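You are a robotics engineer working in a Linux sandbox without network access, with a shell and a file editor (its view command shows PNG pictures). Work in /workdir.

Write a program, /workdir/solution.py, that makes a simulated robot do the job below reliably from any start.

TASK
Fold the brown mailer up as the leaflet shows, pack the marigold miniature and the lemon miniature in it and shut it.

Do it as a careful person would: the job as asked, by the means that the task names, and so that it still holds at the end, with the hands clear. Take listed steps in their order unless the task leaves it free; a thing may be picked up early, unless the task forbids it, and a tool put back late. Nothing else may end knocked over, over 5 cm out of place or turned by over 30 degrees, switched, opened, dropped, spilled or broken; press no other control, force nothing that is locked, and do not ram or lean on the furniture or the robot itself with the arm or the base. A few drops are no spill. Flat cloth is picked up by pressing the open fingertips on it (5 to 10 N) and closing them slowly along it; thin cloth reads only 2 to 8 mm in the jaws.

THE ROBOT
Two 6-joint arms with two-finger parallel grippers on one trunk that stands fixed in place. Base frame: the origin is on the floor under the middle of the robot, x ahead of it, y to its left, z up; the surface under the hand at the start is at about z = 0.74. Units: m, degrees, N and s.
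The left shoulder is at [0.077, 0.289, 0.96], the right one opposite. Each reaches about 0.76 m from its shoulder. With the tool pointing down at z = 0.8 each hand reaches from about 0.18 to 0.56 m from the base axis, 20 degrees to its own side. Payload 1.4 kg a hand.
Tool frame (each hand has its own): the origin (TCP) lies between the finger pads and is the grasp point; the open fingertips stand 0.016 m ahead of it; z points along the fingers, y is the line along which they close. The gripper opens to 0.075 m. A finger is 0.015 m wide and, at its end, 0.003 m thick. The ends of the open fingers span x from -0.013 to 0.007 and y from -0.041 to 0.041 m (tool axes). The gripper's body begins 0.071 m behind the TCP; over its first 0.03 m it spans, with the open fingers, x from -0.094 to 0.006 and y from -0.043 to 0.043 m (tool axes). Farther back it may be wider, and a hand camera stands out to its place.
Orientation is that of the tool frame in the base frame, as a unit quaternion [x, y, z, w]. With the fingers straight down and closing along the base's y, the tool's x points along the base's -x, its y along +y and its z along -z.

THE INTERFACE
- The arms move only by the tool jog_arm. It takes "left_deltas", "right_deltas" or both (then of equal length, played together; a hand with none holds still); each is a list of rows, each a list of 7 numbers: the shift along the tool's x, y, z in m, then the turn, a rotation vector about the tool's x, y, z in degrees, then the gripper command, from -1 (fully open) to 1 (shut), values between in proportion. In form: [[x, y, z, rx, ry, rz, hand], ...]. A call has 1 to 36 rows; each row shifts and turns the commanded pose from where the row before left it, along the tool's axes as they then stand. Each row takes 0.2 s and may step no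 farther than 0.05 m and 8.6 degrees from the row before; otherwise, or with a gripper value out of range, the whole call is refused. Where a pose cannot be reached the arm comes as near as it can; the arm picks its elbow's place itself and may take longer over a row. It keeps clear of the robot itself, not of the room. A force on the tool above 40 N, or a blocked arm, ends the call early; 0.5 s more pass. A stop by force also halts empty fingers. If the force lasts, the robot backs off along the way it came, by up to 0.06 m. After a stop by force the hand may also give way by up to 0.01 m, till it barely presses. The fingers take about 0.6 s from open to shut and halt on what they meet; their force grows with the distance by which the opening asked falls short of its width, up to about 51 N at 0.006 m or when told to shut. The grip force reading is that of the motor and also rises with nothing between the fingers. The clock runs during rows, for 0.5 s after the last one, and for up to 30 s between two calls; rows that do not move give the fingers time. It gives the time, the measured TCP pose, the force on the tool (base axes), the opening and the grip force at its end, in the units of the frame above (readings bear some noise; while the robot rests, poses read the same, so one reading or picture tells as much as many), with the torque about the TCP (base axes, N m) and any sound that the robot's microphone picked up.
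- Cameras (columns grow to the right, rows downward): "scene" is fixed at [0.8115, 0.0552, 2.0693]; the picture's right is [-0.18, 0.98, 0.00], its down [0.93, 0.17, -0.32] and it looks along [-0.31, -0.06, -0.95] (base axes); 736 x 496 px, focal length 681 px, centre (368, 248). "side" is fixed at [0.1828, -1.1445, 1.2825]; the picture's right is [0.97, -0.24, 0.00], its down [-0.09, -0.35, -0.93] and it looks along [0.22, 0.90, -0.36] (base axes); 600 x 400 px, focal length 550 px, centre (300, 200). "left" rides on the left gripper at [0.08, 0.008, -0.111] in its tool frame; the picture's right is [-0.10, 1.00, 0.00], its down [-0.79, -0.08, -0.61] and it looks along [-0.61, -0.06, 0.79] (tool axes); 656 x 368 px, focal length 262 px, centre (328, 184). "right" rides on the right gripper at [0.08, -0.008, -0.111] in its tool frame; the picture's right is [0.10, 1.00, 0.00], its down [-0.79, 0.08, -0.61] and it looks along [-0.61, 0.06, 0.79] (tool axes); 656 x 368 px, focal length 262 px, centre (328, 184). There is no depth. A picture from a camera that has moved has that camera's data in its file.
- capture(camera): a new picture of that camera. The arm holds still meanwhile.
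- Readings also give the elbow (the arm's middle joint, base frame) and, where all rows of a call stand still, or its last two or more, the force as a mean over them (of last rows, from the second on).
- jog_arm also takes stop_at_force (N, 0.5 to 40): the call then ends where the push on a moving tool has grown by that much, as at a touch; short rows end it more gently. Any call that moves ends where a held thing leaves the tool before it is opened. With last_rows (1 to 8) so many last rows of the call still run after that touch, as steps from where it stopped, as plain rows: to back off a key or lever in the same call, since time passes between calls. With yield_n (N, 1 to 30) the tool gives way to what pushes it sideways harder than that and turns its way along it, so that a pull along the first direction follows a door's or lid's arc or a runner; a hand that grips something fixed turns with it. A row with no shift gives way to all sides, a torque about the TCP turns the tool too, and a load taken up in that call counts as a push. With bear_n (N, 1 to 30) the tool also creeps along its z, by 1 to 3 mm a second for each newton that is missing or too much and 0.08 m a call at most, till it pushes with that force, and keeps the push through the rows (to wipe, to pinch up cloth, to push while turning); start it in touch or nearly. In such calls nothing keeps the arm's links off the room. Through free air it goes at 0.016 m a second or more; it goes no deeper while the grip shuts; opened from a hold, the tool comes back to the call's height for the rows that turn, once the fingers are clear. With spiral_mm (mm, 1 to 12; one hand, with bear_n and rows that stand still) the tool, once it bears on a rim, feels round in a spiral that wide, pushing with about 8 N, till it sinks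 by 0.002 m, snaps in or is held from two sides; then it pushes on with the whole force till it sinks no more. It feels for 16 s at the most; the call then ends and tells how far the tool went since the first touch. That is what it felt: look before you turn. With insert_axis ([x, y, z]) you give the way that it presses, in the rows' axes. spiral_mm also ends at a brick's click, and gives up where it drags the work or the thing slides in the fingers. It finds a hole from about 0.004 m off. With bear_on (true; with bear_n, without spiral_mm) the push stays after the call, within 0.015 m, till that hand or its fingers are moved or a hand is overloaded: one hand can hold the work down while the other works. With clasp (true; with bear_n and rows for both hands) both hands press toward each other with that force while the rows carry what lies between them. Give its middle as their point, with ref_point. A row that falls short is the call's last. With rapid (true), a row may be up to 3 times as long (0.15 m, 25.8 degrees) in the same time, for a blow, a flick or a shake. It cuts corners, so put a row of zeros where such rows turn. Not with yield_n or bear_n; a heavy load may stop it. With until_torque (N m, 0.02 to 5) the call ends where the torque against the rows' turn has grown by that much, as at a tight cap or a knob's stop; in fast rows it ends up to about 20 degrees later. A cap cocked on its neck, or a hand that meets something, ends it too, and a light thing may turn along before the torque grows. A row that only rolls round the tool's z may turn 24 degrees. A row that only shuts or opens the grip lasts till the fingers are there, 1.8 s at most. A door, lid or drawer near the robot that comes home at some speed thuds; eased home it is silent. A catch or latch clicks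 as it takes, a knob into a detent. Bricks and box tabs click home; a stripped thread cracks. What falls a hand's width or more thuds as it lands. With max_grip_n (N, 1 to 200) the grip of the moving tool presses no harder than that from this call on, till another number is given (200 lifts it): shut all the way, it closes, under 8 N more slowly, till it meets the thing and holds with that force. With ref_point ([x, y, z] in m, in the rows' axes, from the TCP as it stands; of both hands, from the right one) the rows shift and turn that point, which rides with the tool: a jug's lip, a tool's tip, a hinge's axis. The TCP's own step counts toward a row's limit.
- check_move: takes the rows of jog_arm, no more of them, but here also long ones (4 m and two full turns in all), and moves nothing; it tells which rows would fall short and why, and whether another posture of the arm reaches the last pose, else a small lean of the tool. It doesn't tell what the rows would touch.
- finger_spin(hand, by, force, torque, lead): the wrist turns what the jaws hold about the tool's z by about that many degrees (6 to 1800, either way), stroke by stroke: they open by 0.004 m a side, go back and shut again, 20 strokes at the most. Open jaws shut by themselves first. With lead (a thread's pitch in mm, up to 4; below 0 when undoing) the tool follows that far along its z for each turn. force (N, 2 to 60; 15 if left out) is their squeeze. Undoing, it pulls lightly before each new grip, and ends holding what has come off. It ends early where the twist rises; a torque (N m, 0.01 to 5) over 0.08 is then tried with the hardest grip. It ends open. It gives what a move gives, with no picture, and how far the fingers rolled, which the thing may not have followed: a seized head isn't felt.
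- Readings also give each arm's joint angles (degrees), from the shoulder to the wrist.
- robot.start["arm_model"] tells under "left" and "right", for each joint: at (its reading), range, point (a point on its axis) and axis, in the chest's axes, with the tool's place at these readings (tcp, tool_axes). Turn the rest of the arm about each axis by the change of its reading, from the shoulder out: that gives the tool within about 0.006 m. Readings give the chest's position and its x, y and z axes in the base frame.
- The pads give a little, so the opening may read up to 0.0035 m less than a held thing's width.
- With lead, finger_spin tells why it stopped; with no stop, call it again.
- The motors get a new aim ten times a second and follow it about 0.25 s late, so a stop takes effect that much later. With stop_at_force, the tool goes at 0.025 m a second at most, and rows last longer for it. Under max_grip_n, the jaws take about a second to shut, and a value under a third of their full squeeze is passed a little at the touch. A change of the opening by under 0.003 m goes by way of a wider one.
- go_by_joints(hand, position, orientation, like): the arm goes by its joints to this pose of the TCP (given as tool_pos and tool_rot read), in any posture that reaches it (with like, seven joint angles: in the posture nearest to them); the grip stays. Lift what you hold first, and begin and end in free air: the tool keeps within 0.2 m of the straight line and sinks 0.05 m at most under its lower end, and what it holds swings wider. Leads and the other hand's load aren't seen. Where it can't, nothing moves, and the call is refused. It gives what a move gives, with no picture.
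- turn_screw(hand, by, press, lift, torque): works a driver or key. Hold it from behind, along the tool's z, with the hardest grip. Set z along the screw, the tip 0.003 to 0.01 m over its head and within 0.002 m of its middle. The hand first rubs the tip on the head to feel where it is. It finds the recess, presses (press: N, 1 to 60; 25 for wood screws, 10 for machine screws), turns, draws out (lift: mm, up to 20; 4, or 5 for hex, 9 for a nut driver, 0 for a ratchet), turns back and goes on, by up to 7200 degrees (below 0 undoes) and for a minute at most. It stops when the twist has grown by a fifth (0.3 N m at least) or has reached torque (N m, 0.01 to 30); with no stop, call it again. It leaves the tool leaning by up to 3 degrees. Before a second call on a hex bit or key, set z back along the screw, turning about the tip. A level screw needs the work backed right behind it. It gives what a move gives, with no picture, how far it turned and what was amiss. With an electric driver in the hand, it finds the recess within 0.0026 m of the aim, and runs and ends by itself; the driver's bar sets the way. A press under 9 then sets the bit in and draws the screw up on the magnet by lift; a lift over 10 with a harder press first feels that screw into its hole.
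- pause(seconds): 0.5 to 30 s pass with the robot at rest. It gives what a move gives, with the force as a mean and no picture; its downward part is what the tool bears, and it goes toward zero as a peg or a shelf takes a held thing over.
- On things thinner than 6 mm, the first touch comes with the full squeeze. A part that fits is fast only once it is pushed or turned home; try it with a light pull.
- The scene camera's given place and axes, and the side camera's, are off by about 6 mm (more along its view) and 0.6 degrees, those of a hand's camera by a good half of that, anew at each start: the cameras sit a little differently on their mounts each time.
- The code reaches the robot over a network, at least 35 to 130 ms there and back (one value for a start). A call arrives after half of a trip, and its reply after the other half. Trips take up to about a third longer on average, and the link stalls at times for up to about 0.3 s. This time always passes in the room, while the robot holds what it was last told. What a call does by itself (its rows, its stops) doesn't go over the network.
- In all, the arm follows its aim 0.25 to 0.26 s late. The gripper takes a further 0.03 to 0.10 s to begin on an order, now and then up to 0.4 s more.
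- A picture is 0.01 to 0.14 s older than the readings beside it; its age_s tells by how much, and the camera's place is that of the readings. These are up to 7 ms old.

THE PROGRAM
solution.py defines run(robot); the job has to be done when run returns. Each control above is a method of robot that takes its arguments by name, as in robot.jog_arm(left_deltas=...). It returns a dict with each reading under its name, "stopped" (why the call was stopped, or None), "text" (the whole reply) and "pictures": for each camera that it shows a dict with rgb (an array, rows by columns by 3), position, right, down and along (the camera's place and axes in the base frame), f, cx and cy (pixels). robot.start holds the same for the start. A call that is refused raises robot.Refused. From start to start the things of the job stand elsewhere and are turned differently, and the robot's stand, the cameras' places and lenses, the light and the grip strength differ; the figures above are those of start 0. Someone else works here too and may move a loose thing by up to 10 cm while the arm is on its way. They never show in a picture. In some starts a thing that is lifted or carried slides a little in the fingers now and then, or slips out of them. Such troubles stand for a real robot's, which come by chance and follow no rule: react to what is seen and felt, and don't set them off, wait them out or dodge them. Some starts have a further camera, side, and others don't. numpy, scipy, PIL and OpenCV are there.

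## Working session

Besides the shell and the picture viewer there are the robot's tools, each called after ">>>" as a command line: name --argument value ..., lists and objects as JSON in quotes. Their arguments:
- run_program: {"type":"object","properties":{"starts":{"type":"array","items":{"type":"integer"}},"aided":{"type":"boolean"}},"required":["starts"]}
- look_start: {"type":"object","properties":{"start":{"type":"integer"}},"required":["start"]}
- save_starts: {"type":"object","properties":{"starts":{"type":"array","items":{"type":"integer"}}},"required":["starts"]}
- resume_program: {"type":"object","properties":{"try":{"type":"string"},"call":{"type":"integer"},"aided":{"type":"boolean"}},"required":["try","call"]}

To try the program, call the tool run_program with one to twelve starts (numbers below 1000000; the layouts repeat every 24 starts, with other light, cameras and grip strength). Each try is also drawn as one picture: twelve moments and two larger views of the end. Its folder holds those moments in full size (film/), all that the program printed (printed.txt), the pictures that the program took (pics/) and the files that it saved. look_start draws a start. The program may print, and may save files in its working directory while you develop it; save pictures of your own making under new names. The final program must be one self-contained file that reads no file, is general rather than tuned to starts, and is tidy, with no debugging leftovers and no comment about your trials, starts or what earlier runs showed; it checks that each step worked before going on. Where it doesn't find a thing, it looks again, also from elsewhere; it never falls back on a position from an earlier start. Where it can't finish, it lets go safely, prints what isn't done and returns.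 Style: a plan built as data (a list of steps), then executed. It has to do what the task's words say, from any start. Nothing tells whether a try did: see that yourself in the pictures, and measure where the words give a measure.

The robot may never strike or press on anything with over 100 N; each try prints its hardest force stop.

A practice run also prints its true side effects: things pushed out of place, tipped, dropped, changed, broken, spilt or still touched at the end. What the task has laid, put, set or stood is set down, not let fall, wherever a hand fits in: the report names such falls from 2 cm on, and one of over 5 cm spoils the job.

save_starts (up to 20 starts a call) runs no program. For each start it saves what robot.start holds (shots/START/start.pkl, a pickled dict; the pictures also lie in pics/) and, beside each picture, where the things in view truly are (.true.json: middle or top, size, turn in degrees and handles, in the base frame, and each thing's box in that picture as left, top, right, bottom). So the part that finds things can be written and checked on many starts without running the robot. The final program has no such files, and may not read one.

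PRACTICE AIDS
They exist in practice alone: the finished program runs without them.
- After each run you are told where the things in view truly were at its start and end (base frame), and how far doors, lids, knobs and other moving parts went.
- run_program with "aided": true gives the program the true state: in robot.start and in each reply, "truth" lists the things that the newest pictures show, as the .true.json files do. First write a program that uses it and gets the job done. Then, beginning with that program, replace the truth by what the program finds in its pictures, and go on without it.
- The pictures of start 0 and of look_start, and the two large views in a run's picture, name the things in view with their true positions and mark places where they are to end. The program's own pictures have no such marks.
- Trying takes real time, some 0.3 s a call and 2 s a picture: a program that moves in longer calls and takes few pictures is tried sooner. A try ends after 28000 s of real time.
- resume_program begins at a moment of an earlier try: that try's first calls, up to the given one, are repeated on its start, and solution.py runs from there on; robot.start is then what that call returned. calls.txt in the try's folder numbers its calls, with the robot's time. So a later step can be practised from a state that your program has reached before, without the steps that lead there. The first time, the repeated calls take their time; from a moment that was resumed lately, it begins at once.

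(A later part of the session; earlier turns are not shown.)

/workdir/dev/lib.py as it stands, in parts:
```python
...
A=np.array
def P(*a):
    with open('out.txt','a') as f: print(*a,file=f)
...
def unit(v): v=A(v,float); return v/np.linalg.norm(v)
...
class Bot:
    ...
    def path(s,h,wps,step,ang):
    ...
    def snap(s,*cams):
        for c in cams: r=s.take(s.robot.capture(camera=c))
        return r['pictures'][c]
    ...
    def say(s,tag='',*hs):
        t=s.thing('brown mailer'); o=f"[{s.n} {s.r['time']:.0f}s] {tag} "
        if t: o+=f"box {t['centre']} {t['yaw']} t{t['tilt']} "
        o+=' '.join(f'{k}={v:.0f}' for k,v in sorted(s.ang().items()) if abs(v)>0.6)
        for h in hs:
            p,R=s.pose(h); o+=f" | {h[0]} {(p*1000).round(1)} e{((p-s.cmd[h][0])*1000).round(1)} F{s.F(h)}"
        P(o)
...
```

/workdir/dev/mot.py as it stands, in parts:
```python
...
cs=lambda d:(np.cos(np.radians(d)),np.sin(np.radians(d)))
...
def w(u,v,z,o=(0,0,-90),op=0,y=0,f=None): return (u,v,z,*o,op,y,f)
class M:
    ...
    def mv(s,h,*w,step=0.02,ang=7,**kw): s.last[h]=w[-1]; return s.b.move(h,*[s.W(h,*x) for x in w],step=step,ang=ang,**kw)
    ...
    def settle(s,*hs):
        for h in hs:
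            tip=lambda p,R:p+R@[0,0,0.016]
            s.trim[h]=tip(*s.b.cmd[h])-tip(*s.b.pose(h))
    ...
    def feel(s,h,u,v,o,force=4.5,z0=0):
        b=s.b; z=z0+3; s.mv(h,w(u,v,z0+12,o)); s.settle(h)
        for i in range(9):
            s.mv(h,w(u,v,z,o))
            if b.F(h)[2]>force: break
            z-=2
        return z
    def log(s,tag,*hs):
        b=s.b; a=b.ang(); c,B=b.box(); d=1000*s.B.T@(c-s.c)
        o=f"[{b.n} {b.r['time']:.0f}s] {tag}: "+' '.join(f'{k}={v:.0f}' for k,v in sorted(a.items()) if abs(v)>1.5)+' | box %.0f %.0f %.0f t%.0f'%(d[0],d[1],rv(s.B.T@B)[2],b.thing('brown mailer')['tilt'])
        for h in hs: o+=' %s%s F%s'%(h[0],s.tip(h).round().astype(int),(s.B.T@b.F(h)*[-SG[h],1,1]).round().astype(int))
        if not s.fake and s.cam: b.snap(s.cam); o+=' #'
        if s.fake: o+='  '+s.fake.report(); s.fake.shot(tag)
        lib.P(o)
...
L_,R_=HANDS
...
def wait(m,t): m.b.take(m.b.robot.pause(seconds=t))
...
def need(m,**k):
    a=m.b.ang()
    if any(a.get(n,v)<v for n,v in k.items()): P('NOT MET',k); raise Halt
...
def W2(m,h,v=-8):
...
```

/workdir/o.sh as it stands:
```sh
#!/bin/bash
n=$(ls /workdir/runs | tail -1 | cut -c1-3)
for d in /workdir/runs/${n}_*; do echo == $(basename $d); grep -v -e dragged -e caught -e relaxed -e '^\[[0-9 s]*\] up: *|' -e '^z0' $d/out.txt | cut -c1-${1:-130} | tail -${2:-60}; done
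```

View /workdir/v/a.jpg

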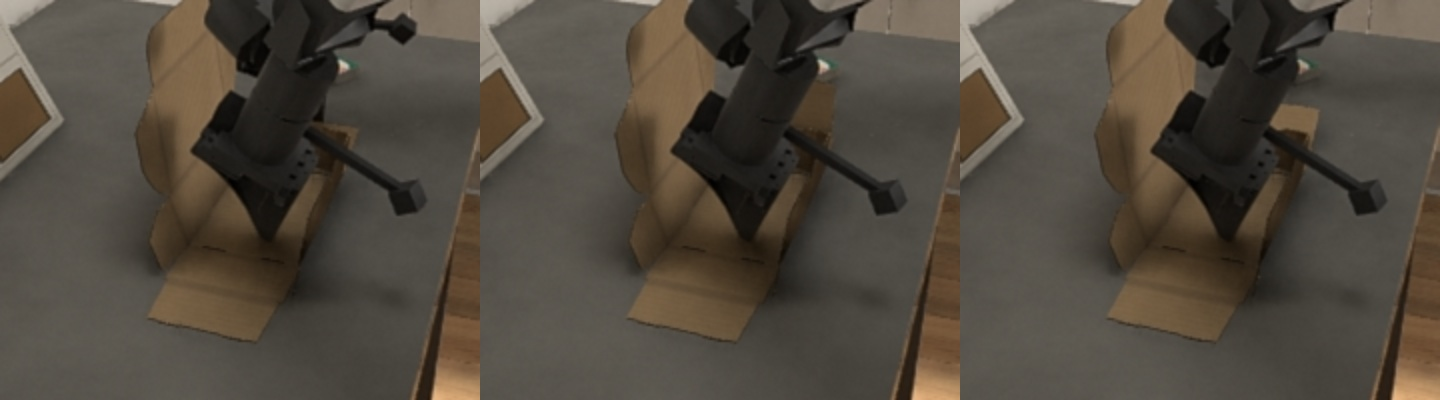

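```bash
cd /workdir; cat > solution.py <<'E'
import sys; sys.path.insert(0,'/workdir/dev')
from mot import *
@guard
def run(robot):
    b=Bot(robot,('041_start4',94)); b.snap('scene'); m=M(b); b.say('start')
    m.cam='scene'
    W2(m,R_); b.snap('scene')
E
tail -3 runs/041_start4/calls.txt
cat > z.py <<'E'
"z.py cam x0 y0 x1 y1 scale cols [last n]: crops of the last run's pictures"
import sys,cv2,glob,numpy as np
cam=sys.argv[1]; x0,y0,x1,y1=map(int,sys.argv[2:6]); k=float(sys.argv[6]); cols=int(sys.argv[7]); d=sys.argv[9] if len(sys.argv)>9 else sorted(glob.glob('runs/*'))[-1]
f=sorted(glob.glob(d+f'/pics/*{cam}.png'))[-int(sys.argv[8]):]
T=[]
for x in f:
    i=cv2.resize(cv2.imread(x)[y0:y1,x0:x1],None,fx=k,fy=k,interpolation=cv2.INTER_CUBIC if k>1 else cv2.INTER_AREA); i=(255*(i/255)**0.7).astype('u1'); cv2.putText(i,x.split('/')[-1][:3],(3,12),0,0.45,(0,255,255)); T.append(i)
T+=[T[0]*0]*(-len(T)%cols); cv2.imwrite('v/a.jpg',np.vstack([np.hstack(T[i:i+cols]) for i in range(0,len(T),cols)]))
E
```

```text
93 224.4 s pause
94 227.2 s jog_arm
95 227.3 s capture
```

>>> resume_program --try "041_start4" --call 94 --aided true

```text
start 4: the program ran to its end; ended at 242 s after 13 calls; force stops 1, the hardest at 44 N; side effects: mailer is still touched; mailer right side is still touched; mailer right roll is still touched; mailer right inner is still touched; picture: runs/042_start4/film.png
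truly, at the start (base frame, m): brown mailer middle [0.454, 0.009, 0.741], turned -48.0 degrees; marigold miniature middle [0.494, 0.405, 0.748], turned 73.0 degrees; brown mailer inside top [0.457, 0.012, 0.742], turned -48.0 degrees; lemon miniature middle [0.462, -0.319, 0.748], turned -31.0 degrees; brown mailer front wall middle [0.394, -0.045, 0.741], turned to 0.0 degrees (shut 90.0, open 0.0); brown mailer left front ear middle [0.32, 0.038, 0.741], turned to -0.0 degrees (shut 90.0, open 0.0); brown mailer right front ear middle [0.47, -0.127, 0.741], turned to -0.0 degrees (shut 90.0, open 0.0); brown mailer left inner wall middle [0.335, 0.139, 0.741], turned to 0.0 degrees (shut 90.0, open 0.0); brown mailer left wall top middle [0.354, 0.118, 0.741], turned to 0.0 degrees (shut 90.0, open 0.0); brown mailer left outer wall middle [0.374, 0.096, 0.741], turned to -0.0 degrees (shut 90.0, open 0.0); brown mailer left back ear middle [0.437, 0.145, 0.741], turned to 0.0 degrees (shut 90.0, open 0.0); brown mailer right outer wall middle [0.533, -0.078, 0.741], turned to -0.0 degrees (shut 90.0, open 0.0); brown mailer right wall top middle [0.553, -0.1, 0.741], turned to 0.0 degrees (shut 90.0, open 0.0); brown mailer right inner wall middle [0.572, -0.121, 0.741], turned to 0.0 degrees (shut 90.0, open 0.0); brown mailer back wall middle [0.513, 0.063, 0.741], turned to -0.0 degrees (shut 90.0, open 0.0); brown mailer left lid wing middle [0.504, 0.193, 0.741], turned to 0.0 degrees (shut 90.0, open 0.0)
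truly, at the end (base frame, m): brown mailer middle [0.439, 0.018, 0.741], turned -90.0 degrees; marigold miniature middle [0.494, 0.405, 0.748], turned 73.0 degrees; brown mailer inside top [0.443, 0.018, 0.742], turned -90.0 degrees; lemon miniature middle [0.462, -0.319, 0.748], turned -31.0 degrees; brown mailer right wall top middle [0.439, -0.059, 0.796], turned to -13.3 degrees (shut 90.0, open 0.0); brown mailer right inner wall middle [0.439, -0.057, 0.824], turned to 1.4 degrees (shut 90.0, open 0.0); brown mailer right outer wall middle [0.439, -0.066, 0.767], turned to 105.4 degrees (shut 90.0, open 0.0); brown mailer right front ear middle [0.394, -0.055, 0.771], turned to 131.9 degrees (shut 90.0, open 0.0); brown mailer left outer wall middle [0.439, 0.135, 0.741], turned to 0.1 degrees (shut 90.0, open 0.0); brown mailer right back ear middle [0.485, -0.056, 0.771], turned to 128.1 degrees (shut 90.0, open 0.0); brown mailer left front ear middle [0.373, 0.129, 0.764], turned to -9.1 degrees (shut 90.0, open 0.0); brown mailer front wall middle [0.377, 0.017, 0.766], turned to 71.2 degrees (shut 90.0, open 0.0); brown mailer left wall top middle [0.439, 0.165, 0.741], turned to -0.6 degrees (shut 90.0, open 0.0); brown mailer left back ear middle [0.504, 0.129, 0.764], turned to -6.7 degrees (shut 90.0, open 0.0); brown mailer back wall middle [0.502, 0.018, 0.766], turned to 68.6 degrees (shut 90.0, open 0.0); brown mailer right lid wing middle [0.521, -0.085, 0.845], turned to 0.3 degrees (shut 90.0, open 0.0)
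truly, parts that move: brown mailer front wall turns from 90 (shut) to 0 (open) degrees: 0 at the start, 0 to 83.8 on the way, 71.2 at the end; brown mailer left front ear turns from 90 (shut) to 0 (open) degrees: -0 at the start, -9.1 to -0 on the way, -9.1 at the end; brown mailer right front ear turns from 90 (shut) to 0 (open) degrees: -0 at the start, -0 to 132 on the way, 131.9 at the end; brown mailer left inner wall turns from 90 (shut) to 0 (open) degrees: 0 at the start, 0 to 0.7 on the way, 0.6 at the end; brown mailer left wall top turns from 90 (shut) to 0 (open) degrees: 0 at the start, -0.6 to 0 on the way, -0.6 at the end; brown mailer left outer wall turns from 90 (shut) to 0 (open) degrees: -0 at the start, -0 to 0.2 on the way, 0.1 at the end; brown mailer left back ear turns from 90 (shut) to 0 (open) degrees: 0 at the start, -6.8 to 0 on the way, -6.7 at the end; brown mailer right outer wall turns from 90 (shut) to 0 (open) degrees: -0 at the start, -0 to 105.5 on the way, 105.4 at the end
```

```bash
cd /workdir; ./o.sh 200; python z.py scene 240 180 480 400 1.2 5 10
```

```text
== 042_start4
[95 227s] start box [0.438, 0.017, 0.741] -90.0 t0 B=69 F=84 L=12 lbe=-7 lfe=-9 ri=2 ro=6 rt=15
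[97 233s] upright: B=69 F=84 L=13 lbe=-7 lfe=-9 rbe=87 rfe=88 ri=7 ro=80 rt=25 | box 0 1 0 t0 r[ 89 -10  86] F[ 0  6 -2] #
[99 236s] level: B=69 F=84 L=13 lbe=-7 lfe=-9 rbe=92 rfe=90 ri=4 ro=90 rt=20 | box 0 1 0 t0 r[68 -2 63] F[ 4 -6 10] #
[101 238s] 125: B=67 F=70 L=12 lbe=-7 lfe=-9 rbe=96 rfe=96 ri=2 ro=92 rt=20 | box 0 1 0 t0 r[74 -4 37] F[ 2 -4  3] #
[103 240s] 150: B=67 F=71 L=12 lbe=-7 lfe=-9 rbe=93 rfe=93 ri=4 ro=91 rt=20 | box 0 1 0 t0 r[82 -6 32] F[ 0 -3 31] #
[105 241s] 165: B=68 F=71 L=12 lbe=-7 lfe=-9 rbe=98 rfe=100 ro=94 rt=13 | box 0 1 0 t0 r[86 -8 29] F[ 2 -9 36] #
   STOP: stopped in row 2 (right hand): the force on the tool passed its limit at 44 N (the readings are from after the stop); the commanded pose is now the measured one
HALT
```

View /workdir/v/a.jpg

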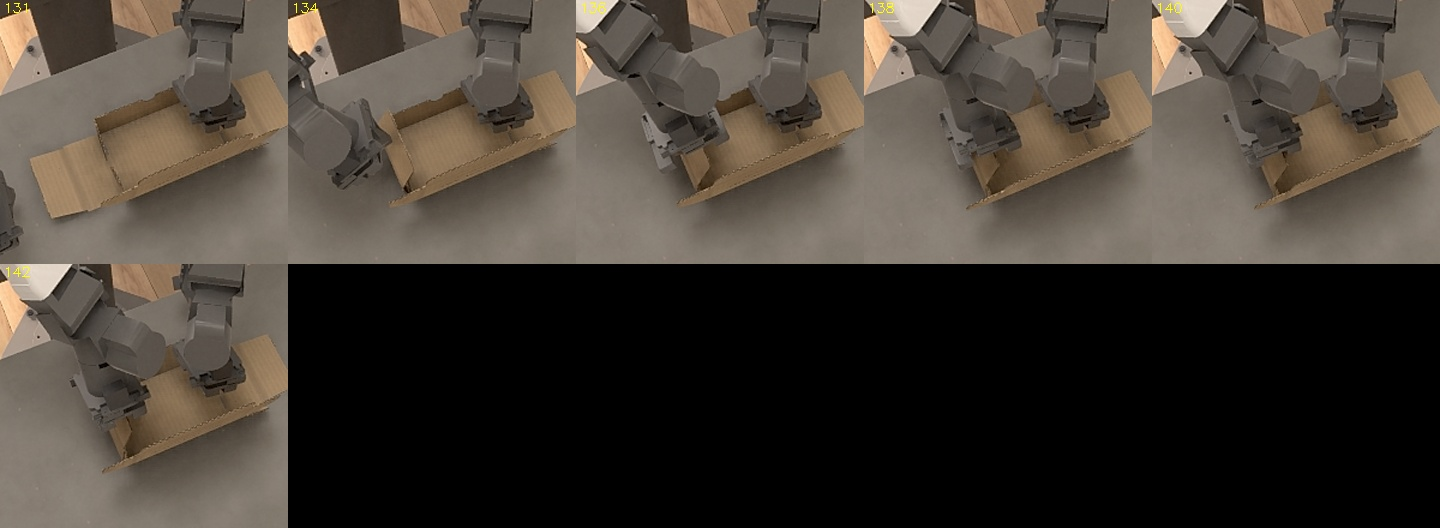

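```bash
cd /workdir
python - <<'E'
s=open('dev/mot.py').read()
i=s.index('def W1(')
s=s[:i]+'''def flap(t,ph,r): return A([90.8,0])+54.1*A(cs(t))+r*A(cs(t+ph))
def W1(m,h,N=8,v=0):
    "lift the side flap by its edge and buckle it at the wall top"
    O=(-10,0,-90)
    m.mv(h,w(230,v,80,(10,0,-90)),w(217,v,30,O),step=0.03); z0=m.feel(h,217,v,O); P('z0',z0)
    def pt(t,ph,n,l=-10,lv=0,dz=0):
        e=flap(t,ph,57.4); d=unit(e-[90.8,0]); k=1.5*(t>0); return w(e[0]+3,v,e[1]+z0+dz,(l,lv,-90),f=(-n*d[0]-k*d[1],0,-n*d[1]+k*d[0]))
    m.mv(h,w(206,v,z0,O),pt(0,0,N),step=0.005); m.log('edge',h)
    m.mv(h,pt(1.5,0,N),pt(3,0,N),pt(4,2,N),pt(6,6,N),pt(12,20,N*0.9),pt(17,45,N*0.7,-10,-5),step=0.006); m.log('45',h)
    m.mv(h,pt(18,70,4,-10,-12,-2),pt(15,100,3,-10,-18,-6),step=0.006); m.log('top',h); wait(m,4)
    m.mv(h,pt(15,70,0,0,-12,-6),pt(12,45,-1,15,-8,-6),w(215,v,50,(30,-5,-90)),step=0.012); m.log('off',h)
def W2(m,h,v=-6,r=36):
    "swing the creased flap over the ears, roll the inner wall down and squeeze it home"
    def pt(t,ph,l,lv,op,f=2):
        c,s=cs(t+ph); p=flap(t,ph,r)+2.5*A([s,-c]); return w(p[0],v,p[1],(l,lv,-90),op,y=op/2,f=(-f*s,0,f*c))
    m.mv(h,pt(5,30,32,-5,30,0)); m.settle(h)
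    m.mv(h,pt(8,60,28,-10,30,1),pt(10,90,16,-16,40),pt(30,95,10,-20,50),pt(60,95,4,-25,58),pt(86,97,0,-25,58),step=0.008); m.log('level',h)
    m.mv(h,pt(90,112,0,-25,52),pt(90,130,0,-25,44),step=0.005); m.log('130',h)
    m.mv(h,w(83,v,22,(0,-25,-90),32),w(85,v,17,(0,-25,-90),22),step=0.004); m.log('150',h)
    m.mv(h,w(87,v,16,(0,-25,-90),13),step=0.003); m.log('165',h)
    m.mv(h,*[w(88,v,16,(0,-25,-90),6)]*3); m.log('6',h)
    m.mv(h,*[w(88,v,16,(0,-25,-90),0)]*4,max_grip_n=20); m.log('shut',h); wait(m,2)
    m.mv(h,*[w(88,v,16,(0,-25,-90),30)]*3,max_grip_n=200); m.log('open',h)
    m.mv(h,w(88,v-30,85,(0,-25,-90),30),w(170,v-30,110,(20,-15,-90),0)); m.log('off',h)
'''
open('dev/mot.py','w').write(s)
E
cat > solution.py <<'E'
import sys; sys.path.insert(0,'/workdir/dev')
from mot import *
@guard
def run(robot):
    b=Bot(robot,('041_start4',82)); b.snap('scene'); m=M(b); b.say('start')
    m.cam='scene'
    W1(m,R_); need(m,rt=25)
    W2(m,R_); b.snap('scene')
E
```

```text
(no output)
```

>>> resume_program --try "041_start4" --call 82 --aided true

```text
start 4: the program ran to its end; ended at 231 s after 15 calls; force stops 0; side effects: mailer is still touched; picture: runs/043_start4/film.png
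truly, at the start (base frame, m): brown mailer middle [0.454, 0.009, 0.741], turned -48.0 degrees; marigold miniature middle [0.494, 0.405, 0.748], turned 73.0 degrees; brown mailer inside top [0.457, 0.012, 0.742], turned -48.0 degrees; lemon miniature middle [0.462, -0.319, 0.748], turned -31.0 degrees; brown mailer front wall middle [0.394, -0.045, 0.741], turned to 0.0 degrees (shut 90.0, open 0.0); brown mailer left front ear middle [0.32, 0.038, 0.741], turned to -0.0 degrees (shut 90.0, open 0.0); brown mailer right front ear middle [0.47, -0.127, 0.741], turned to -0.0 degrees (shut 90.0, open 0.0); brown mailer left inner wall middle [0.335, 0.139, 0.741], turned to 0.0 degrees (shut 90.0, open 0.0); brown mailer left wall top middle [0.354, 0.118, 0.741], turned to 0.0 degrees (shut 90.0, open 0.0); brown mailer left outer wall middle [0.374, 0.096, 0.741], turned to -0.0 degrees (shut 90.0, open 0.0); brown mailer left back ear middle [0.437, 0.145, 0.741], turned to 0.0 degrees (shut 90.0, open 0.0); brown mailer right outer wall middle [0.533, -0.078, 0.741], turned to -0.0 degrees (shut 90.0, open 0.0); brown mailer right wall top middle [0.553, -0.1, 0.741], turned to 0.0 degrees (shut 90.0, open 0.0); brown mailer right inner wall middle [0.572, -0.121, 0.741], turned to 0.0 degrees (shut 90.0, open 0.0); brown mailer back wall middle [0.513, 0.063, 0.741], turned to -0.0 degrees (shut 90.0, open 0.0); brown mailer left lid wing middle [0.504, 0.193, 0.741], turned to 0.0 degrees (shut 90.0, open 0.0)
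truly, at the end (base frame, m): brown mailer middle [0.439, 0.017, 0.741], turned -90.0 degrees; marigold miniature middle [0.494, 0.405, 0.748], turned 73.0 degrees; brown mailer inside top [0.443, 0.018, 0.742], turned -90.0 degrees; lemon miniature middle [0.462, -0.319, 0.748], turned -31.0 degrees; brown mailer left outer wall middle [0.438, 0.135, 0.741], turned to 0.1 degrees (shut 90.0, open 0.0); brown mailer left front ear middle [0.379, 0.129, 0.766], turned to -9.1 degrees (shut 90.0, open 0.0); brown mailer front wall middle [0.382, 0.017, 0.767], turned to 83.8 degrees (shut 90.0, open 0.0); brown mailer right inner wall middle [0.439, -0.15, 0.761], turned to 45.2 degrees (shut 90.0, open 0.0); brown mailer left wall top middle [0.438, 0.165, 0.741], turned to -0.6 degrees (shut 90.0, open 0.0); brown mailer left back ear middle [0.503, 0.129, 0.764], turned to -6.7 degrees (shut 90.0, open 0.0); brown mailer right wall top middle [0.439, -0.13, 0.741], turned to 2.3 degrees (shut 90.0, open 0.0); brown mailer back wall middle [0.502, 0.018, 0.766], turned to 69.3 degrees (shut 90.0, open 0.0); brown mailer left inner wall middle [0.438, 0.194, 0.741], turned to 0.6 degrees (shut 90.0, open 0.0); brown mailer right outer wall middle [0.439, -0.1, 0.741], turned to 0.0 degrees (shut 90.0, open 0.0); brown mailer left lid wing middle [0.52, 0.12, 0.845], turned to 0.4 degrees (shut 90.0, open 0.0); brown mailer lid middle [0.52, 0.018, 0.843], turned to 11.1 degrees (shut 90.0, open 0.0)
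truly, parts that move: brown mailer front wall turns from 90 (shut) to 0 (open) degrees: 0 at the start, 0 to 83.8 on the way, 83.8 at the end; brown mailer left front ear turns from 90 (shut) to 0 (open) degrees: -0 at the start, -9.1 to -0 on the way, -9.1 at the end; brown mailer right front ear turns from 90 (shut) to 0 (open) degrees: -0 at the start, -0 to 85.8 on the way, 85.8 at the end; brown mailer left inner wall turns from 90 (shut) to 0 (open) degrees: 0 at the start, 0 to 0.7 on the way, 0.6 at the end; brown mailer left wall top turns from 90 (shut) to 0 (open) degrees: 0 at the start, -0.6 to 0 on the way, -0.6 at the end; brown mailer left outer wall turns from 90 (shut) to 0 (open) degrees: -0 at the start, -0 to 0.2 on the way, 0.1 at the end; brown mailer left back ear turns from 90 (shut) to 0 (open) degrees: 0 at the start, -6.8 to 0 on the way, -6.7 at the end; brown mailer right outer wall turns from 90 (shut) to 0 (open) degrees: -0 at the start, -0 to 4.5 on the way, 0 at the end
```

```bash
cd /workdir; ./o.sh 200; python z.py scene 240 200 460 400 1.1 6 12
```

```text
== 043_start4
[83 208s] start box [0.438, 0.017, 0.741] -90.0 t0 B=69 F=84 lbe=-7 lfe=-9 rbe=87 rfe=86
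[89 217s] edge: B=69 F=84 lbe=-7 lfe=-9 rbe=87 rfe=86 | box 0 0 0 t0 r[206   0   0] F[ 7 -1  6] #
[91 221s] 45: B=69 F=84 L=11 lbe=-7 lfe=-9 rbe=87 rfe=86 ri=59 ro=4 rt=16 | box -1 0 0 t0 r[161   2  58] F[-1  6 -3] #
[93 224s] top: B=69 F=84 L=11 lbe=-7 lfe=-9 rbe=87 rfe=86 ri=45 rt=2 | box -1 0 0 t0 r[114  -1  52] F[-5  8 -2] #
[96 231s] off: B=69 F=84 L=11 lbe=-7 lfe=-9 rbe=87 rfe=86 ri=45 rt=2 | box 0 1 0 t0 r[219   4  46] F[-1 -7  2] #
NOT MET {'rt': 25}
HALT
```

View /workdir/v/a.jpg

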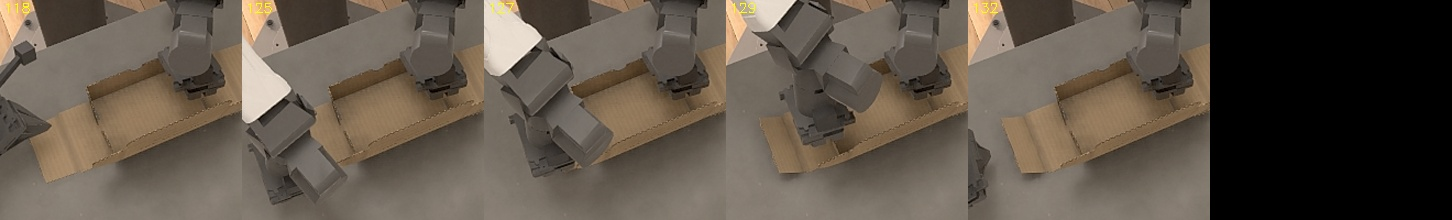

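```bash
cd /workdir; python - <<'E'
s=open('dev/mot.py').read()
s=s.replace("""    m.mv(h,pt(5,30,32,-5,30,0)); m.settle(h)
    m.mv(h,pt(8,60,28,-10,30,1),pt(10,90,16,-16,40),pt(30,95,10,-20,50),pt(60,95,4,-25,58),pt(86,97,0,-25,58),step=0.008); m.log('level',h)""",
"""    m.mv(h,w(205,v,30,(40,-5,-90)),pt(0,28,42,-5,0,0)); m.settle(h)
    m.mv(h,pt(0,55,36,-10,0,1),pt(5,80,20,-16,10),pt(30,88,10,-20,30),step=0.008); m.log('30',h)
    m.mv(h,pt(60,92,4,-25,50),pt(86,97,0,-25,58),step=0.008); m.log('level',h)""")
s=s.replace("def W2(m,h,v=-6,r=36)","def W2(m,h,v=-6,r=38)")
open('dev/mot.py','w').write(s)
E
cat > solution.py <<'E'
import sys; sys.path.insert(0,'/workdir/dev')
from mot import *
@guard
def run(robot):
    b=Bot(robot,('043_start4',96)); b.snap('scene'); m=M(b); b.say('start')
    m.cam='scene'
    W2(m,R_); b.snap('scene')
E
```

```text
(no output)
```

>>> resume_program --try "043_start4" --call 96 --aided true

```text
start 4: the program ran to its end; ended at 253 s after 22 calls; force stops 0; side effects: mailer is still touched; picture: runs/044_start4/film.png
truly, at the start (base frame, m): brown mailer middle [0.454, 0.009, 0.741], turned -48.0 degrees; marigold miniature middle [0.494, 0.405, 0.748], turned 73.0 degrees; brown mailer inside top [0.457, 0.012, 0.742], turned -48.0 degrees; lemon miniature middle [0.462, -0.319, 0.748], turned -31.0 degrees; brown mailer front wall middle [0.394, -0.045, 0.741], turned to 0.0 degrees (shut 90.0, open 0.0); brown mailer left front ear middle [0.32, 0.038, 0.741], turned to -0.0 degrees (shut 90.0, open 0.0); brown mailer right front ear middle [0.47, -0.127, 0.741], turned to -0.0 degrees (shut 90.0, open 0.0); brown mailer left inner wall middle [0.335, 0.139, 0.741], turned to 0.0 degrees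 (shut 90.0, open 0.0); brown mailer left wall top middle [0.354, 0.118, 0.741], turned to 0.0 degrees (shut 90.0, open 0.0); brown mailer left outer wall middle [0.374, 0.096, 0.741], turned to -0.0 degrees (shut 90.0, open 0.0); brown mailer left back ear middle [0.437, 0.145, 0.741], turned to 0.0 degrees (shut 90.0, open 0.0); brown mailer right outer wall middle [0.533, -0.078, 0.741], turned to -0.0 degrees (shut 90.0, open 0.0); brown mailer right wall top middle [0.553, -0.1, 0.741], turned to 0.0 degrees (shut 90.0, open 0.0); brown mailer right inner wall middle [0.572, -0.121, 0.741], turned to 0.0 degrees (shut 90.0, open 0.0); brown mailer back wall middle [0.513, 0.063, 0.741], turned to -0.0 degrees (shut 90.0, open 0.0); brown mailer left lid wing middle [0.504, 0.193, 0.741], turned to 0.0 degrees (shut 90.0, open 0.0)
truly, at the end (base frame, m): brown mailer middle [0.439, 0.017, 0.741], turned -90.0 degrees; marigold miniature middle [0.494, 0.405, 0.748], turned 73.0 degrees; brown mailer inside top [0.443, 0.017, 0.742], turned -90.0 degrees; lemon miniature middle [0.462, -0.319, 0.748], turned -31.0 degrees; brown mailer left outer wall middle [0.439, 0.135, 0.741], turned to 0.1 degrees (shut 90.0, open 0.0); brown mailer left front ear middle [0.379, 0.129, 0.766], turned to -9.1 degrees (shut 90.0, open 0.0); brown mailer front wall middle [0.383, 0.017, 0.767], turned to 84.2 degrees (shut 90.0, open 0.0); brown mailer left wall top middle [0.439, 0.165, 0.741], turned to -0.6 degrees (shut 90.0, open 0.0); brown mailer left back ear middle [0.504, 0.129, 0.764], turned to -6.7 degrees (shut 90.0, open 0.0); brown mailer back wall middle [0.502, 0.018, 0.766], turned to 69.3 degrees (shut 90.0, open 0.0); brown mailer right inner wall middle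 [0.439, -0.149, 0.762], turned to 49.0 degrees (shut 90.0, open 0.0); brown mailer left inner wall middle [0.439, 0.194, 0.741], turned to 0.6 degrees (shut 90.0, open 0.0); brown mailer right front ear middle [0.406, -0.073, 0.769], turned to 85.8 degrees (shut 90.0, open 0.0); brown mailer right wall top middle [0.439, -0.13, 0.741], turned to 2.7 degrees (shut 90.0, open 0.0); brown mailer left lid wing middle [0.52, 0.12, 0.845], turned to 0.4 degrees (shut 90.0, open 0.0); brown mailer right outer wall middle [0.439, -0.1, 0.741], turned to 0.0 degrees (shut 90.0, open 0.0)
truly, parts that move: brown mailer front wall turns from 90 (shut) to 0 (open) degrees: 0 at the start, 0 to 84.2 on the way, 84.2 at the end; brown mailer left front ear turns from 90 (shut) to 0 (open) degrees: -0 at the start, -9.1 to -0 on the way, -9.1 at the end; brown mailer right front ear turns from 90 (shut) to 0 (open) degrees: -0 at the start, -0 to 92 on the way, 85.8 at the end; brown mailer left inner wall turns from 90 (shut) to 0 (open) degrees: 0 at the start, 0 to 0.6 on the way, 0.6 at the end; brown mailer left wall top turns from 90 (shut) to 0 (open) degrees: 0 at the start, -0.6 to 0 on the way, -0.6 at the end; brown mailer left outer wall turns from 90 (shut) to 0 (open) degrees: -0 at the start, -0 to 0.2 on the way, 0.1 at the end; brown mailer left back ear turns from 90 (shut) to 0 (open) degrees: 0 at the start, -6.8 to 0 on the way, -6.7 at the end; brown mailer right outer wall turns from 90 (shut) to 0 (open) degrees: -0 at the start, -0 to 4.5 on the way, 0 at the end
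```

```bash
cd /workdir; ./o.sh 200; python z.py scene 240 200 460 400 1.1 6 12
```

```text
== 044_start4
[97 231s] start box [0.439, 0.017, 0.741] -90.0 t0 B=69 F=84 L=11 lbe=-7 lfe=-9 ri=45 rt=2
[99 236s] 30: B=69 F=84 L=12 lbe=-7 lfe=-9 rbe=87 rfe=86 ri=83 ro=3 rt=9 | box 0 0 0 t0 r[130  -5  58] F[ 0  2 -4] #
[101 238s] level: B=69 F=84 L=12 lbe=-7 lfe=-9 rbe=87 rfe=86 ri=54 rt=3 | box 0 0 0 t0 r[86 -8 53] F[ 5 -5  0] #
[103 240s] 130: B=69 F=84 L=12 lbe=-7 lfe=-9 rbe=87 rfe=86 ri=49 rt=3 | box 0 0 0 t0 r[ 87 -11  31] F[-1  0  3] #
[105 242s] 150: B=69 F=84 L=12 lbe=-7 lfe=-9 rbe=87 rfe=86 ri=49 rt=3 | box 0 0 0 t0 r[83 -5 18] F[1 0 3] #
[107 243s] 165: B=69 F=84 L=12 lbe=-7 lfe=-9 rbe=87 rfe=89 ri=49 rt=3 | box 0 0 0 t0 r[86 -6 17] F[-1  0  2] #
[109 244s] 6: B=69 F=84 L=12 lbe=-7 lfe=-9 rbe=87 rfe=92 ri=49 rt=3 | box 0 0 0 t0 r[87 -6 16] F[0 1 1] #
[111 246s] shut: B=69 F=84 L=12 lbe=-7 lfe=-9 rbe=87 rfe=90 ri=49 rt=3 | box 0 0 0 t0 r[89 -7 16] F[ 2 -1  1] #
[114 250s] open: B=69 F=84 L=12 lbe=-7 lfe=-9 rbe=87 rfe=86 ri=49 rt=3 | box -1 0 0 t0 r[88 -6 16] F[ 1 -1  1] #
[116 253s] off: B=69 F=84 L=12 lbe=-7 lfe=-9 rbe=87 rfe=86 ri=49 rt=3 | box 0 0 0 t0 r[170 -33 107] F[-2  4 -2] #
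```

View /workdir/v/a.jpg

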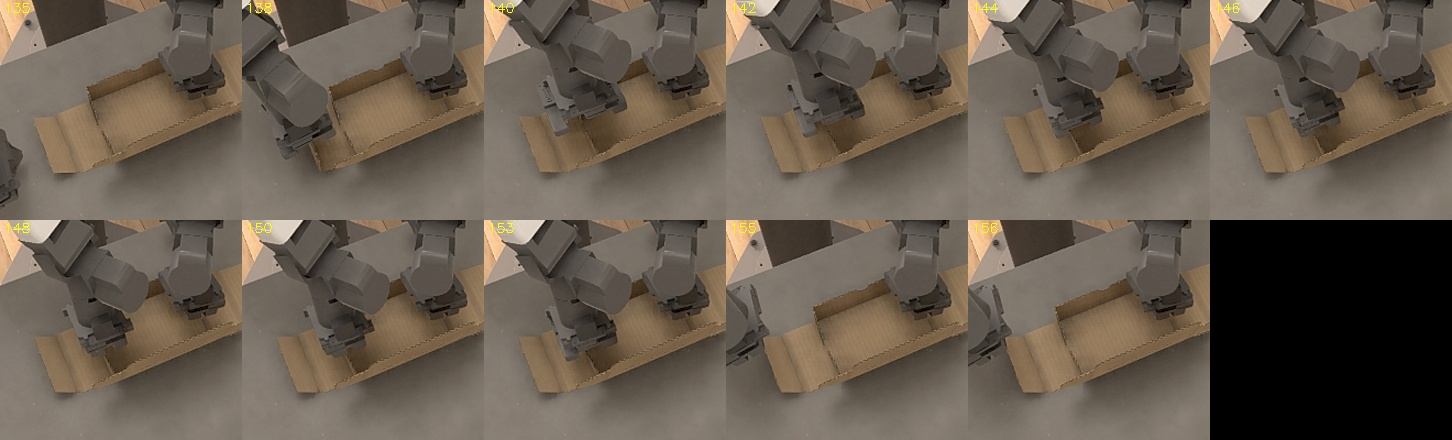

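```bash
cd /workdir; cat > solution.py <<'E'
import sys; sys.path.insert(0,'/workdir/dev')
from mot import *
@guard
def run(robot):
    b=Bot(robot,('041_start4',94)); b.snap('scene'); m=M(b); b.say('start'); h=R_; v=-8
    def pt(t,r,l,lv,f=0): c,s=cs(t); return w(90.8+r*c+3*s,v,r*s-3*c,(l,lv,-90),f=(-f*s,0,f*c))
    m.mv(h,w(220,v,18,(40,0,-90))); m.settle(h)
    m.mv(h,w(182,v,15,(40,0,-90)),pt(25,88,40,0,1),pt(45,86,40,-5,1),pt(70,86,38,-14,1),pt(90,88,34,-20,2),step=0.01); m.log('upright',h)
    def rl(a,r,l,op,f=2):
        c,s=cs(a); return w(89.5-r*s+2*c,v,56+r*c+2*s,(l,-25,-90),op,y=op/2,f=(-f*c,0,-f*s))
    m.cam='scene'
    for x in ((25,36,28,0),(40,37,24,0),(55,38,20,0),(70,38,15,0),(85,38,10,0),(100,38,5,0),(100,38,0,58)):
        m.mv(h,rl(*x),step=0.008); m.log(str(x),h)
E
```

```text
(no output)
```

>>> resume_program --try "041_start4" --call 94 --aided true

```text
start 4: the program ran to its end; ended at 242 s after 17 calls; force stops 0; side effects: mailer is still touched; mailer right inner is still touched; picture: runs/045_start4/film.png
truly, at the start (base frame, m): brown mailer middle [0.454, 0.009, 0.741], turned -48.0 degrees; marigold miniature middle [0.494, 0.405, 0.748], turned 73.0 degrees; brown mailer inside top [0.457, 0.012, 0.742], turned -48.0 degrees; lemon miniature middle [0.462, -0.319, 0.748], turned -31.0 degrees; brown mailer front wall middle [0.394, -0.045, 0.741], turned to 0.0 degrees (shut 90.0, open 0.0); brown mailer left front ear middle [0.32, 0.038, 0.741], turned to -0.0 degrees (shut 90.0, open 0.0); brown mailer right front ear middle [0.47, -0.127, 0.741], turned to -0.0 degrees (shut 90.0, open 0.0); brown mailer left inner wall middle [0.335, 0.139, 0.741], turned to 0.0 degrees (shut 90.0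, open 0.0); brown mailer left wall top middle [0.354, 0.118, 0.741], turned to 0.0 degrees (shut 90.0, open 0.0); brown mailer left outer wall middle [0.374, 0.096, 0.741], turned to -0.0 degrees (shut 90.0, open 0.0); brown mailer left back ear middle [0.437, 0.145, 0.741], turned to 0.0 degrees (shut 90.0, open 0.0); brown mailer right outer wall middle [0.533, -0.078, 0.741], turned to -0.0 degrees (shut 90.0, open 0.0); brown mailer right wall top middle [0.553, -0.1, 0.741], turned to 0.0 degrees (shut 90.0, open 0.0); brown mailer right inner wall middle [0.572, -0.121, 0.741], turned to 0.0 degrees (shut 90.0, open 0.0); brown mailer back wall middle [0.513, 0.063, 0.741], turned to -0.0 degrees (shut 90.0, open 0.0); brown mailer left lid wing middle [0.504, 0.193, 0.741], turned to 0.0 degrees (shut 90.0, open 0.0)
truly, at the end (base frame, m): brown mailer middle [0.439, 0.017, 0.741], turned -90.0 degrees; marigold miniature middle [0.494, 0.405, 0.748], turned 73.0 degrees; brown mailer inside top [0.443, 0.017, 0.742], turned -90.0 degrees; lemon miniature middle [0.462, -0.319, 0.748], turned -31.0 degrees; brown mailer right inner wall middle [0.439, -0.05, 0.785], turned to 95.1 degrees (shut 90.0, open 0.0); brown mailer right wall top middle [0.439, -0.073, 0.797], turned to 28.2 degrees (shut 90.0, open 0.0); brown mailer right outer wall middle [0.439, -0.074, 0.768], turned to 88.9 degrees (shut 90.0, open 0.0); brown mailer left outer wall middle [0.439, 0.135, 0.741], turned to 0.1 degrees (shut 90.0, open 0.0); brown mailer right front ear middle [0.405, -0.071, 0.769], turned to 89.3 degrees (shut 90.0, open 0.0); brown mailer left front ear middle [0.379, 0.129, 0.766], turned to -9.1 degrees (shut 90.0, open 0.0); brown mailer front wall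 middle [0.382, 0.017, 0.767], turned to 83.6 degrees (shut 90.0, open 0.0); brown mailer right back ear middle [0.479, -0.071, 0.773], turned to 89.0 degrees (shut 90.0, open 0.0); brown mailer left wall top middle [0.439, 0.165, 0.741], turned to -0.6 degrees (shut 90.0, open 0.0); brown mailer back wall middle [0.502, 0.017, 0.766], turned to 69.4 degrees (shut 90.0, open 0.0); brown mailer left back ear middle [0.504, 0.129, 0.764], turned to -6.7 degrees (shut 90.0, open 0.0); brown mailer lid middle [0.519, 0.017, 0.843], turned to 12.0 degrees (shut 90.0, open 0.0)
truly, parts that move: brown mailer front wall turns from 90 (shut) to 0 (open) degrees: 0 at the start, 0 to 83.8 on the way, 83.6 at the end; brown mailer left front ear turns from 90 (shut) to 0 (open) degrees: -0 at the start, -9.1 to -0 on the way, -9.1 at the end; brown mailer right front ear turns from 90 (shut) to 0 (open) degrees: -0 at the start, -0 to 104 on the way, 89.3 at the end; brown mailer left inner wall turns from 90 (shut) to 0 (open) degrees: 0 at the start, 0 to 0.6 on the way, 0.6 at the end; brown mailer left wall top turns from 90 (shut) to 0 (open) degrees: 0 at the start, -0.6 to 0 on the way, -0.6 at the end; brown mailer left outer wall turns from 90 (shut) to 0 (open) degrees: -0 at the start, -0 to 0.1 on the way, 0.1 at the end; brown mailer left back ear turns from 90 (shut) to 0 (open) degrees: 0 at the start, -6.7 to 0 on the way, -6.7 at the end; brown mailer right outer wall turns from 90 (shut) to 0 (open) degrees: -0 at the start, -0 to 91.8 on the way, 88.9 at the end
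```

```bash
cd /workdir; ./o.sh 200; python z.py scene 260 200 420 380 1.3 7 7
```

```text
== 045_start4
[95 227s] start box [0.438, 0.017, 0.741] -90.0 t0 B=69 F=84 L=12 lbe=-7 lfe=-9 ri=2 ro=6 rt=15
[97 233s] upright: B=69 F=84 L=13 lbe=-7 lfe=-9 rbe=87 rfe=88 ri=7 ro=81 rt=25 | box 0 1 0 t0 r[ 88 -10  87] F[-1  6 -2]
[98 234s] (25, 36, 28, 0): B=69 F=84 L=13 lbe=-7 lfe=-9 rbe=93 rfe=90 ri=8 ro=90 rt=27 | box 0 1 0 t0 r[ 70 -10  87] F[-1  6 -2] #
[100 236s] (40, 37, 24, 0): B=69 F=84 L=13 lbe=-7 lfe=-9 rbe=94 rfe=91 ri=12 ro=91 rt=33 | box 0 1 0 t0 r[60 -5 87] F[ 3 -6  2] #
[102 237s] (55, 38, 20, 0): B=69 F=84 L=13 lbe=-7 lfe=-9 rbe=97 rfe=97 ri=15 ro=91 rt=42 | box 0 1 0 t0 r[54 -5 80] F[ 5 -6  2] #
[104 238s] (70, 38, 15, 0): B=70 F=84 L=12 lbe=-7 lfe=-9 rbe=101 rfe=100 ri=15 ro=91 rt=55 | box 0 1 0 t0 r[49 -5 71] F[ 4 -5  2] #
[106 239s] (85, 38, 10, 0): B=70 F=84 L=12 lbe=-7 lfe=-9 rbe=100 rfe=101 ri=33 ro=92 rt=52 | box 0 1 0 t0 r[47 -6 61] F[ 6 -5  2] #
[108 240s] (100, 38, 5, 0): B=70 F=84 L=12 lbe=-7 lfe=-9 rbe=99 rfe=104 ri=59 ro=92 rt=43 | box 0 1 0 t0 r[47 -6 51] F[ 5 -5  4] #
[110 242s] (100, 38, 0, 58): B=69 F=84 L=12 lbe=-7 lfe=-9 rbe=89 rfe=89 ri=95 ro=89 rt=28 | box 0 1 0 t0 r[52  1 55] F[-10   2   2] #
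```

View /workdir/v/a.jpg

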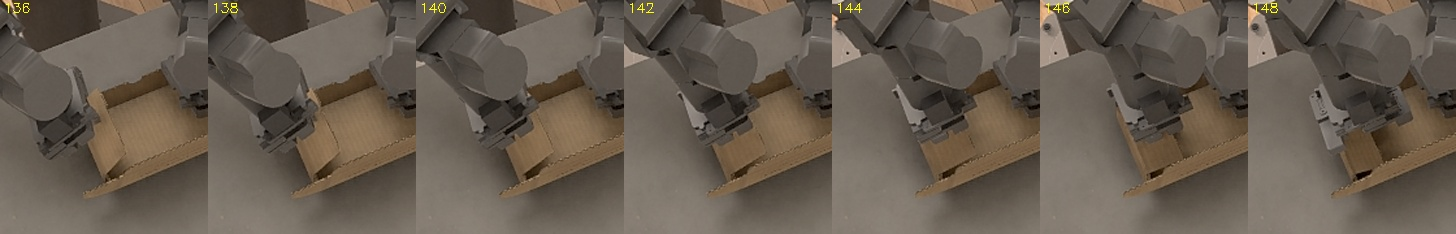

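```bash
cd /workdir
python - <<'E'
s=open('dev/mot.py').read()
i=s.index('def W2(')
s=s[:i]+'''def W2(m,h,v=-8,r=30,op=44):
    "raise the outer wall, roll the inner wall over the ears and squeeze it home"
    def pt(t,r,l,lv,f=0): c,s=cs(t); return w(90.8+r*c+3*s,v,r*s-3*c,(l,lv,-90),f=(-f*s,0,f*c))
    m.mv(h,w(220,v,18,(40,0,-90))); m.settle(h)
    m.mv(h,w(182,v,15,(40,0,-90)),pt(25,86,40,0,1),pt(45,84,38,-8,1),pt(65,80,30,-18,1),pt(80,76,18,-25,1),step=0.01); m.log('upright',h)
    def rl(a,l,op=op,f=2):
        c,s=cs(a); return w(89.5-r*s+2*c,v,56+r*c+2*s,(l,-25,-90),op,y=op/2,f=(-f*c,0,-f*s))
    m.mv(h,rl(20,18),step=0.008); m.log('open',h)
    m.mv(h,rl(45,16),rl(70,14),rl(95,10),step=0.006); m.log('level',h)
    m.mv(h,rl(115,6),rl(135,2),step=0.005); m.log('135',h)
    O=(0,-25,-90)
    m.mv(h,w(87,v,24,O,op),step=0.005); m.log('down',h)
    m.mv(h,*[w(87,v,22,O,28)]*2); m.log('28',h)
    m.mv(h,*[w(88,v,20,O,16)]*2); m.log('16',h)
    m.mv(h,*[w(88,v,20,O,8)]*3); m.log('8',h)
    m.mv(h,*[w(88,v,20,O,0)]*4); m.log('shut %s'%m.b.r[h+'_opening'],h); wait(m,2)
    m.mv(h,*[w(88,v,20,O,30)]*3); m.log('open',h)
    m.mv(h,w(88,v-30,85,O,30),w(170,v-30,110,(20,-15,-90),30)); m.log('off',h)
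'''
open('dev/mot.py','w').write(s)
E
cat > solution.py <<'E'
import sys; sys.path.insert(0,'/workdir/dev')
from mot import *
@guard
def run(robot):
    b=Bot(robot,('041_start4',94)); b.snap('scene'); m=M(b); b.say('start')
    m.cam='scene'
    W2(m,R_); b.snap('scene')
E
```

```text
(no output)
```

>>> resume_program --try "041_start4" --call 94 --aided true

```text
start 4: the program ran to its end; ended at 243 s after 17 calls; force stops 0; side effects: mailer is still touched; mailer right side is still touched; mailer right inner is still touched; picture: runs/046_start4/film.png
truly, at the start (base frame, m): brown mailer middle [0.454, 0.009, 0.741], turned -48.0 degrees; marigold miniature middle [0.494, 0.405, 0.748], turned 73.0 degrees; brown mailer inside top [0.457, 0.012, 0.742], turned -48.0 degrees; lemon miniature middle [0.462, -0.319, 0.748], turned -31.0 degrees; brown mailer front wall middle [0.394, -0.045, 0.741], turned to 0.0 degrees (shut 90.0, open 0.0); brown mailer left front ear middle [0.32, 0.038, 0.741], turned to -0.0 degrees (shut 90.0, open 0.0); brown mailer right front ear middle [0.47, -0.127, 0.741], turned to -0.0 degrees (shut 90.0, open 0.0); brown mailer left inner wall middle [0.335, 0.139, 0.741], turned to 0.0 degrees (shut 90.0, open 0.0); brown mailer left wall top middle [0.354, 0.118, 0.741], turned to 0.0 degrees (shut 90.0, open 0.0); brown mailer left outer wall middle [0.374, 0.096, 0.741], turned to -0.0 degrees (shut 90.0, open 0.0); brown mailer left back ear middle [0.437, 0.145, 0.741], turned to 0.0 degrees (shut 90.0, open 0.0); brown mailer right outer wall middle [0.533, -0.078, 0.741], turned to -0.0 degrees (shut 90.0, open 0.0); brown mailer right wall top middle [0.553, -0.1, 0.741], turned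 to 0.0 degrees (shut 90.0, open 0.0); brown mailer right inner wall middle [0.572, -0.121, 0.741], turned to 0.0 degrees (shut 90.0, open 0.0); brown mailer back wall middle [0.513, 0.063, 0.741], turned to -0.0 degrees (shut 90.0, open 0.0); brown mailer left lid wing middle [0.504, 0.193, 0.741], turned to 0.0 degrees (shut 90.0, open 0.0)
truly, at the end (base frame, m): brown mailer middle [0.439, 0.018, 0.741], turned -90.0 degrees; marigold miniature middle [0.494, 0.405, 0.748], turned 73.0 degrees; brown mailer inside top [0.443, 0.018, 0.742], turned -90.0 degrees; lemon miniature middle [0.462, -0.319, 0.748], turned -31.0 degrees; brown mailer right wall top middle [0.439, -0.071, 0.797], turned to 43.8 degrees (shut 90.0, open 0.0); brown mailer right inner wall middle [0.439, -0.064, 0.773], turned to 123.1 degrees (shut 90.0, open 0.0); brown mailer right outer wall middle [0.439, -0.073, 0.768], turned to 90.4 degrees (shut 90.0, open 0.0); brown mailer right front ear middle [0.405, -0.071, 0.769], turned to 90.0 degrees (shut 90.0, open 0.0); brown mailer right back ear middle [0.479, -0.071, 0.773], turned to 89.9 degrees (shut 90.0, open 0.0); brown mailer left outer wall middle [0.439, 0.136, 0.741], turned to 0.1 degrees (shut 90.0, open 0.0); brown mailer left front ear middle [0.378, 0.129, 0.766], turned to -9.1 degrees (shut 90.0, open 0.0); brown mailer front wall middle [0.382, 0.017, 0.767], turned to 83.2 degrees (shut 90.0, open 0.0); brown mailer left wall top middle [0.439, 0.165, 0.741], turned to -0.6 degrees (shut 90.0, open 0.0); brown mailer left back ear middle [0.503, 0.129, 0.764], turned to -6.7 degrees (shut 90.0, open 0.0); brown mailer back wall middle [0.501, 0.018, 0.766], turned to 70.3 degrees (shut 90.0, open 0.0); brown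 mailer right lid wing middle [0.518, -0.085, 0.845], turned to 0.3 degrees (shut 90.0, open 0.0)
truly, parts that move: brown mailer front wall turns from 90 (shut) to 0 (open) degrees: 0 at the start, 0 to 83.8 on the way, 83.2 at the end; brown mailer left front ear turns from 90 (shut) to 0 (open) degrees: -0 at the start, -9.1 to -0 on the way, -9.1 at the end; brown mailer right front ear turns from 90 (shut) to 0 (open) degrees: -0 at the start, -0 to 113.3 on the way, 90 at the end; brown mailer left inner wall turns from 90 (shut) to 0 (open) degrees: 0 at the start, 0 to 0.6 on the way, 0.6 at the end; brown mailer left wall top turns from 90 (shut) to 0 (open) degrees: 0 at the start, -0.6 to 0 on the way, -0.6 at the end; brown mailer left outer wall turns from 90 (shut) to 0 (open) degrees: -0 at the start, -0 to 0.1 on the way, 0.1 at the end; brown mailer left back ear turns from 90 (shut) to 0 (open) degrees: 0 at the start, -6.7 to 0 on the way, -6.7 at the end; brown mailer right outer wall turns from 90 (shut) to 0 (open) degrees: -0 at the start, -0 to 93 on the way, 90.4 at the end
```

```bash
cd /workdir; ./o.sh 200; python z.py scene 260 200 420 380 1.3 7 12
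```

```text
== 046_start4
[95 227s] start box [0.438, 0.017, 0.741] -90.0 t0 B=69 F=84 L=12 lbe=-7 lfe=-9 ri=2 ro=6 rt=15
[97 233s] upright: B=69 F=84 L=12 lbe=-7 lfe=-9 rbe=87 rfe=87 ri=6 ro=76 rt=23 | box 0 0 0 t0 r[101  -9  72] F[ 0  3 -3] #
[99 234s] open: B=69 F=84 L=13 lbe=-7 lfe=-9 rbe=92 rfe=90 ri=7 ro=90 rt=24 | box 0 1 0 t0 r[96 -2 78] F[ 3 -2 -2] #
[101 237s] level: B=70 F=84 L=12 lbe=-7 lfe=-9 rbe=100 rfe=105 ri=44 ro=92 rt=48 | box 0 1 0 t0 r[78 -4 52] F[ 4 -5  4] #
[103 238s] 135: B=70 F=84 L=12 lbe=-7 lfe=-9 rbe=99 rfe=113 ri=84 ro=93 rt=31 | box 0 1 0 t0 r[81 -3 41] F[ 5 -7 13] #
[105 240s] down: B=70 F=83 L=12 lbe=-7 lfe=-9 rbe=97 rfe=108 ri=97 ro=92 rt=23 | box 0 1 0 t0 r[72  2 32] F[ 3 -5 12] #
[107 241s] 28: B=70 F=83 L=12 lbe=-7 lfe=-9 rbe=90 rfe=90 ri=114 ro=90 rt=20 | box 0 1 0 t0 r[77  1 30] F[ 3 -4 14] #
[109 242s] 16: B=70 F=83 L=13 lbe=-7 lfe=-9 rbe=91 rfe=94 ri=120 ro=91 rt=28 | box 0 1 0 t0 r[83  2 29] F[ 1 -2 18] #
   STOP: stopped in row 3 (right hand): the held thing left the tool; the commanded pose is now the measured one
HALT
```

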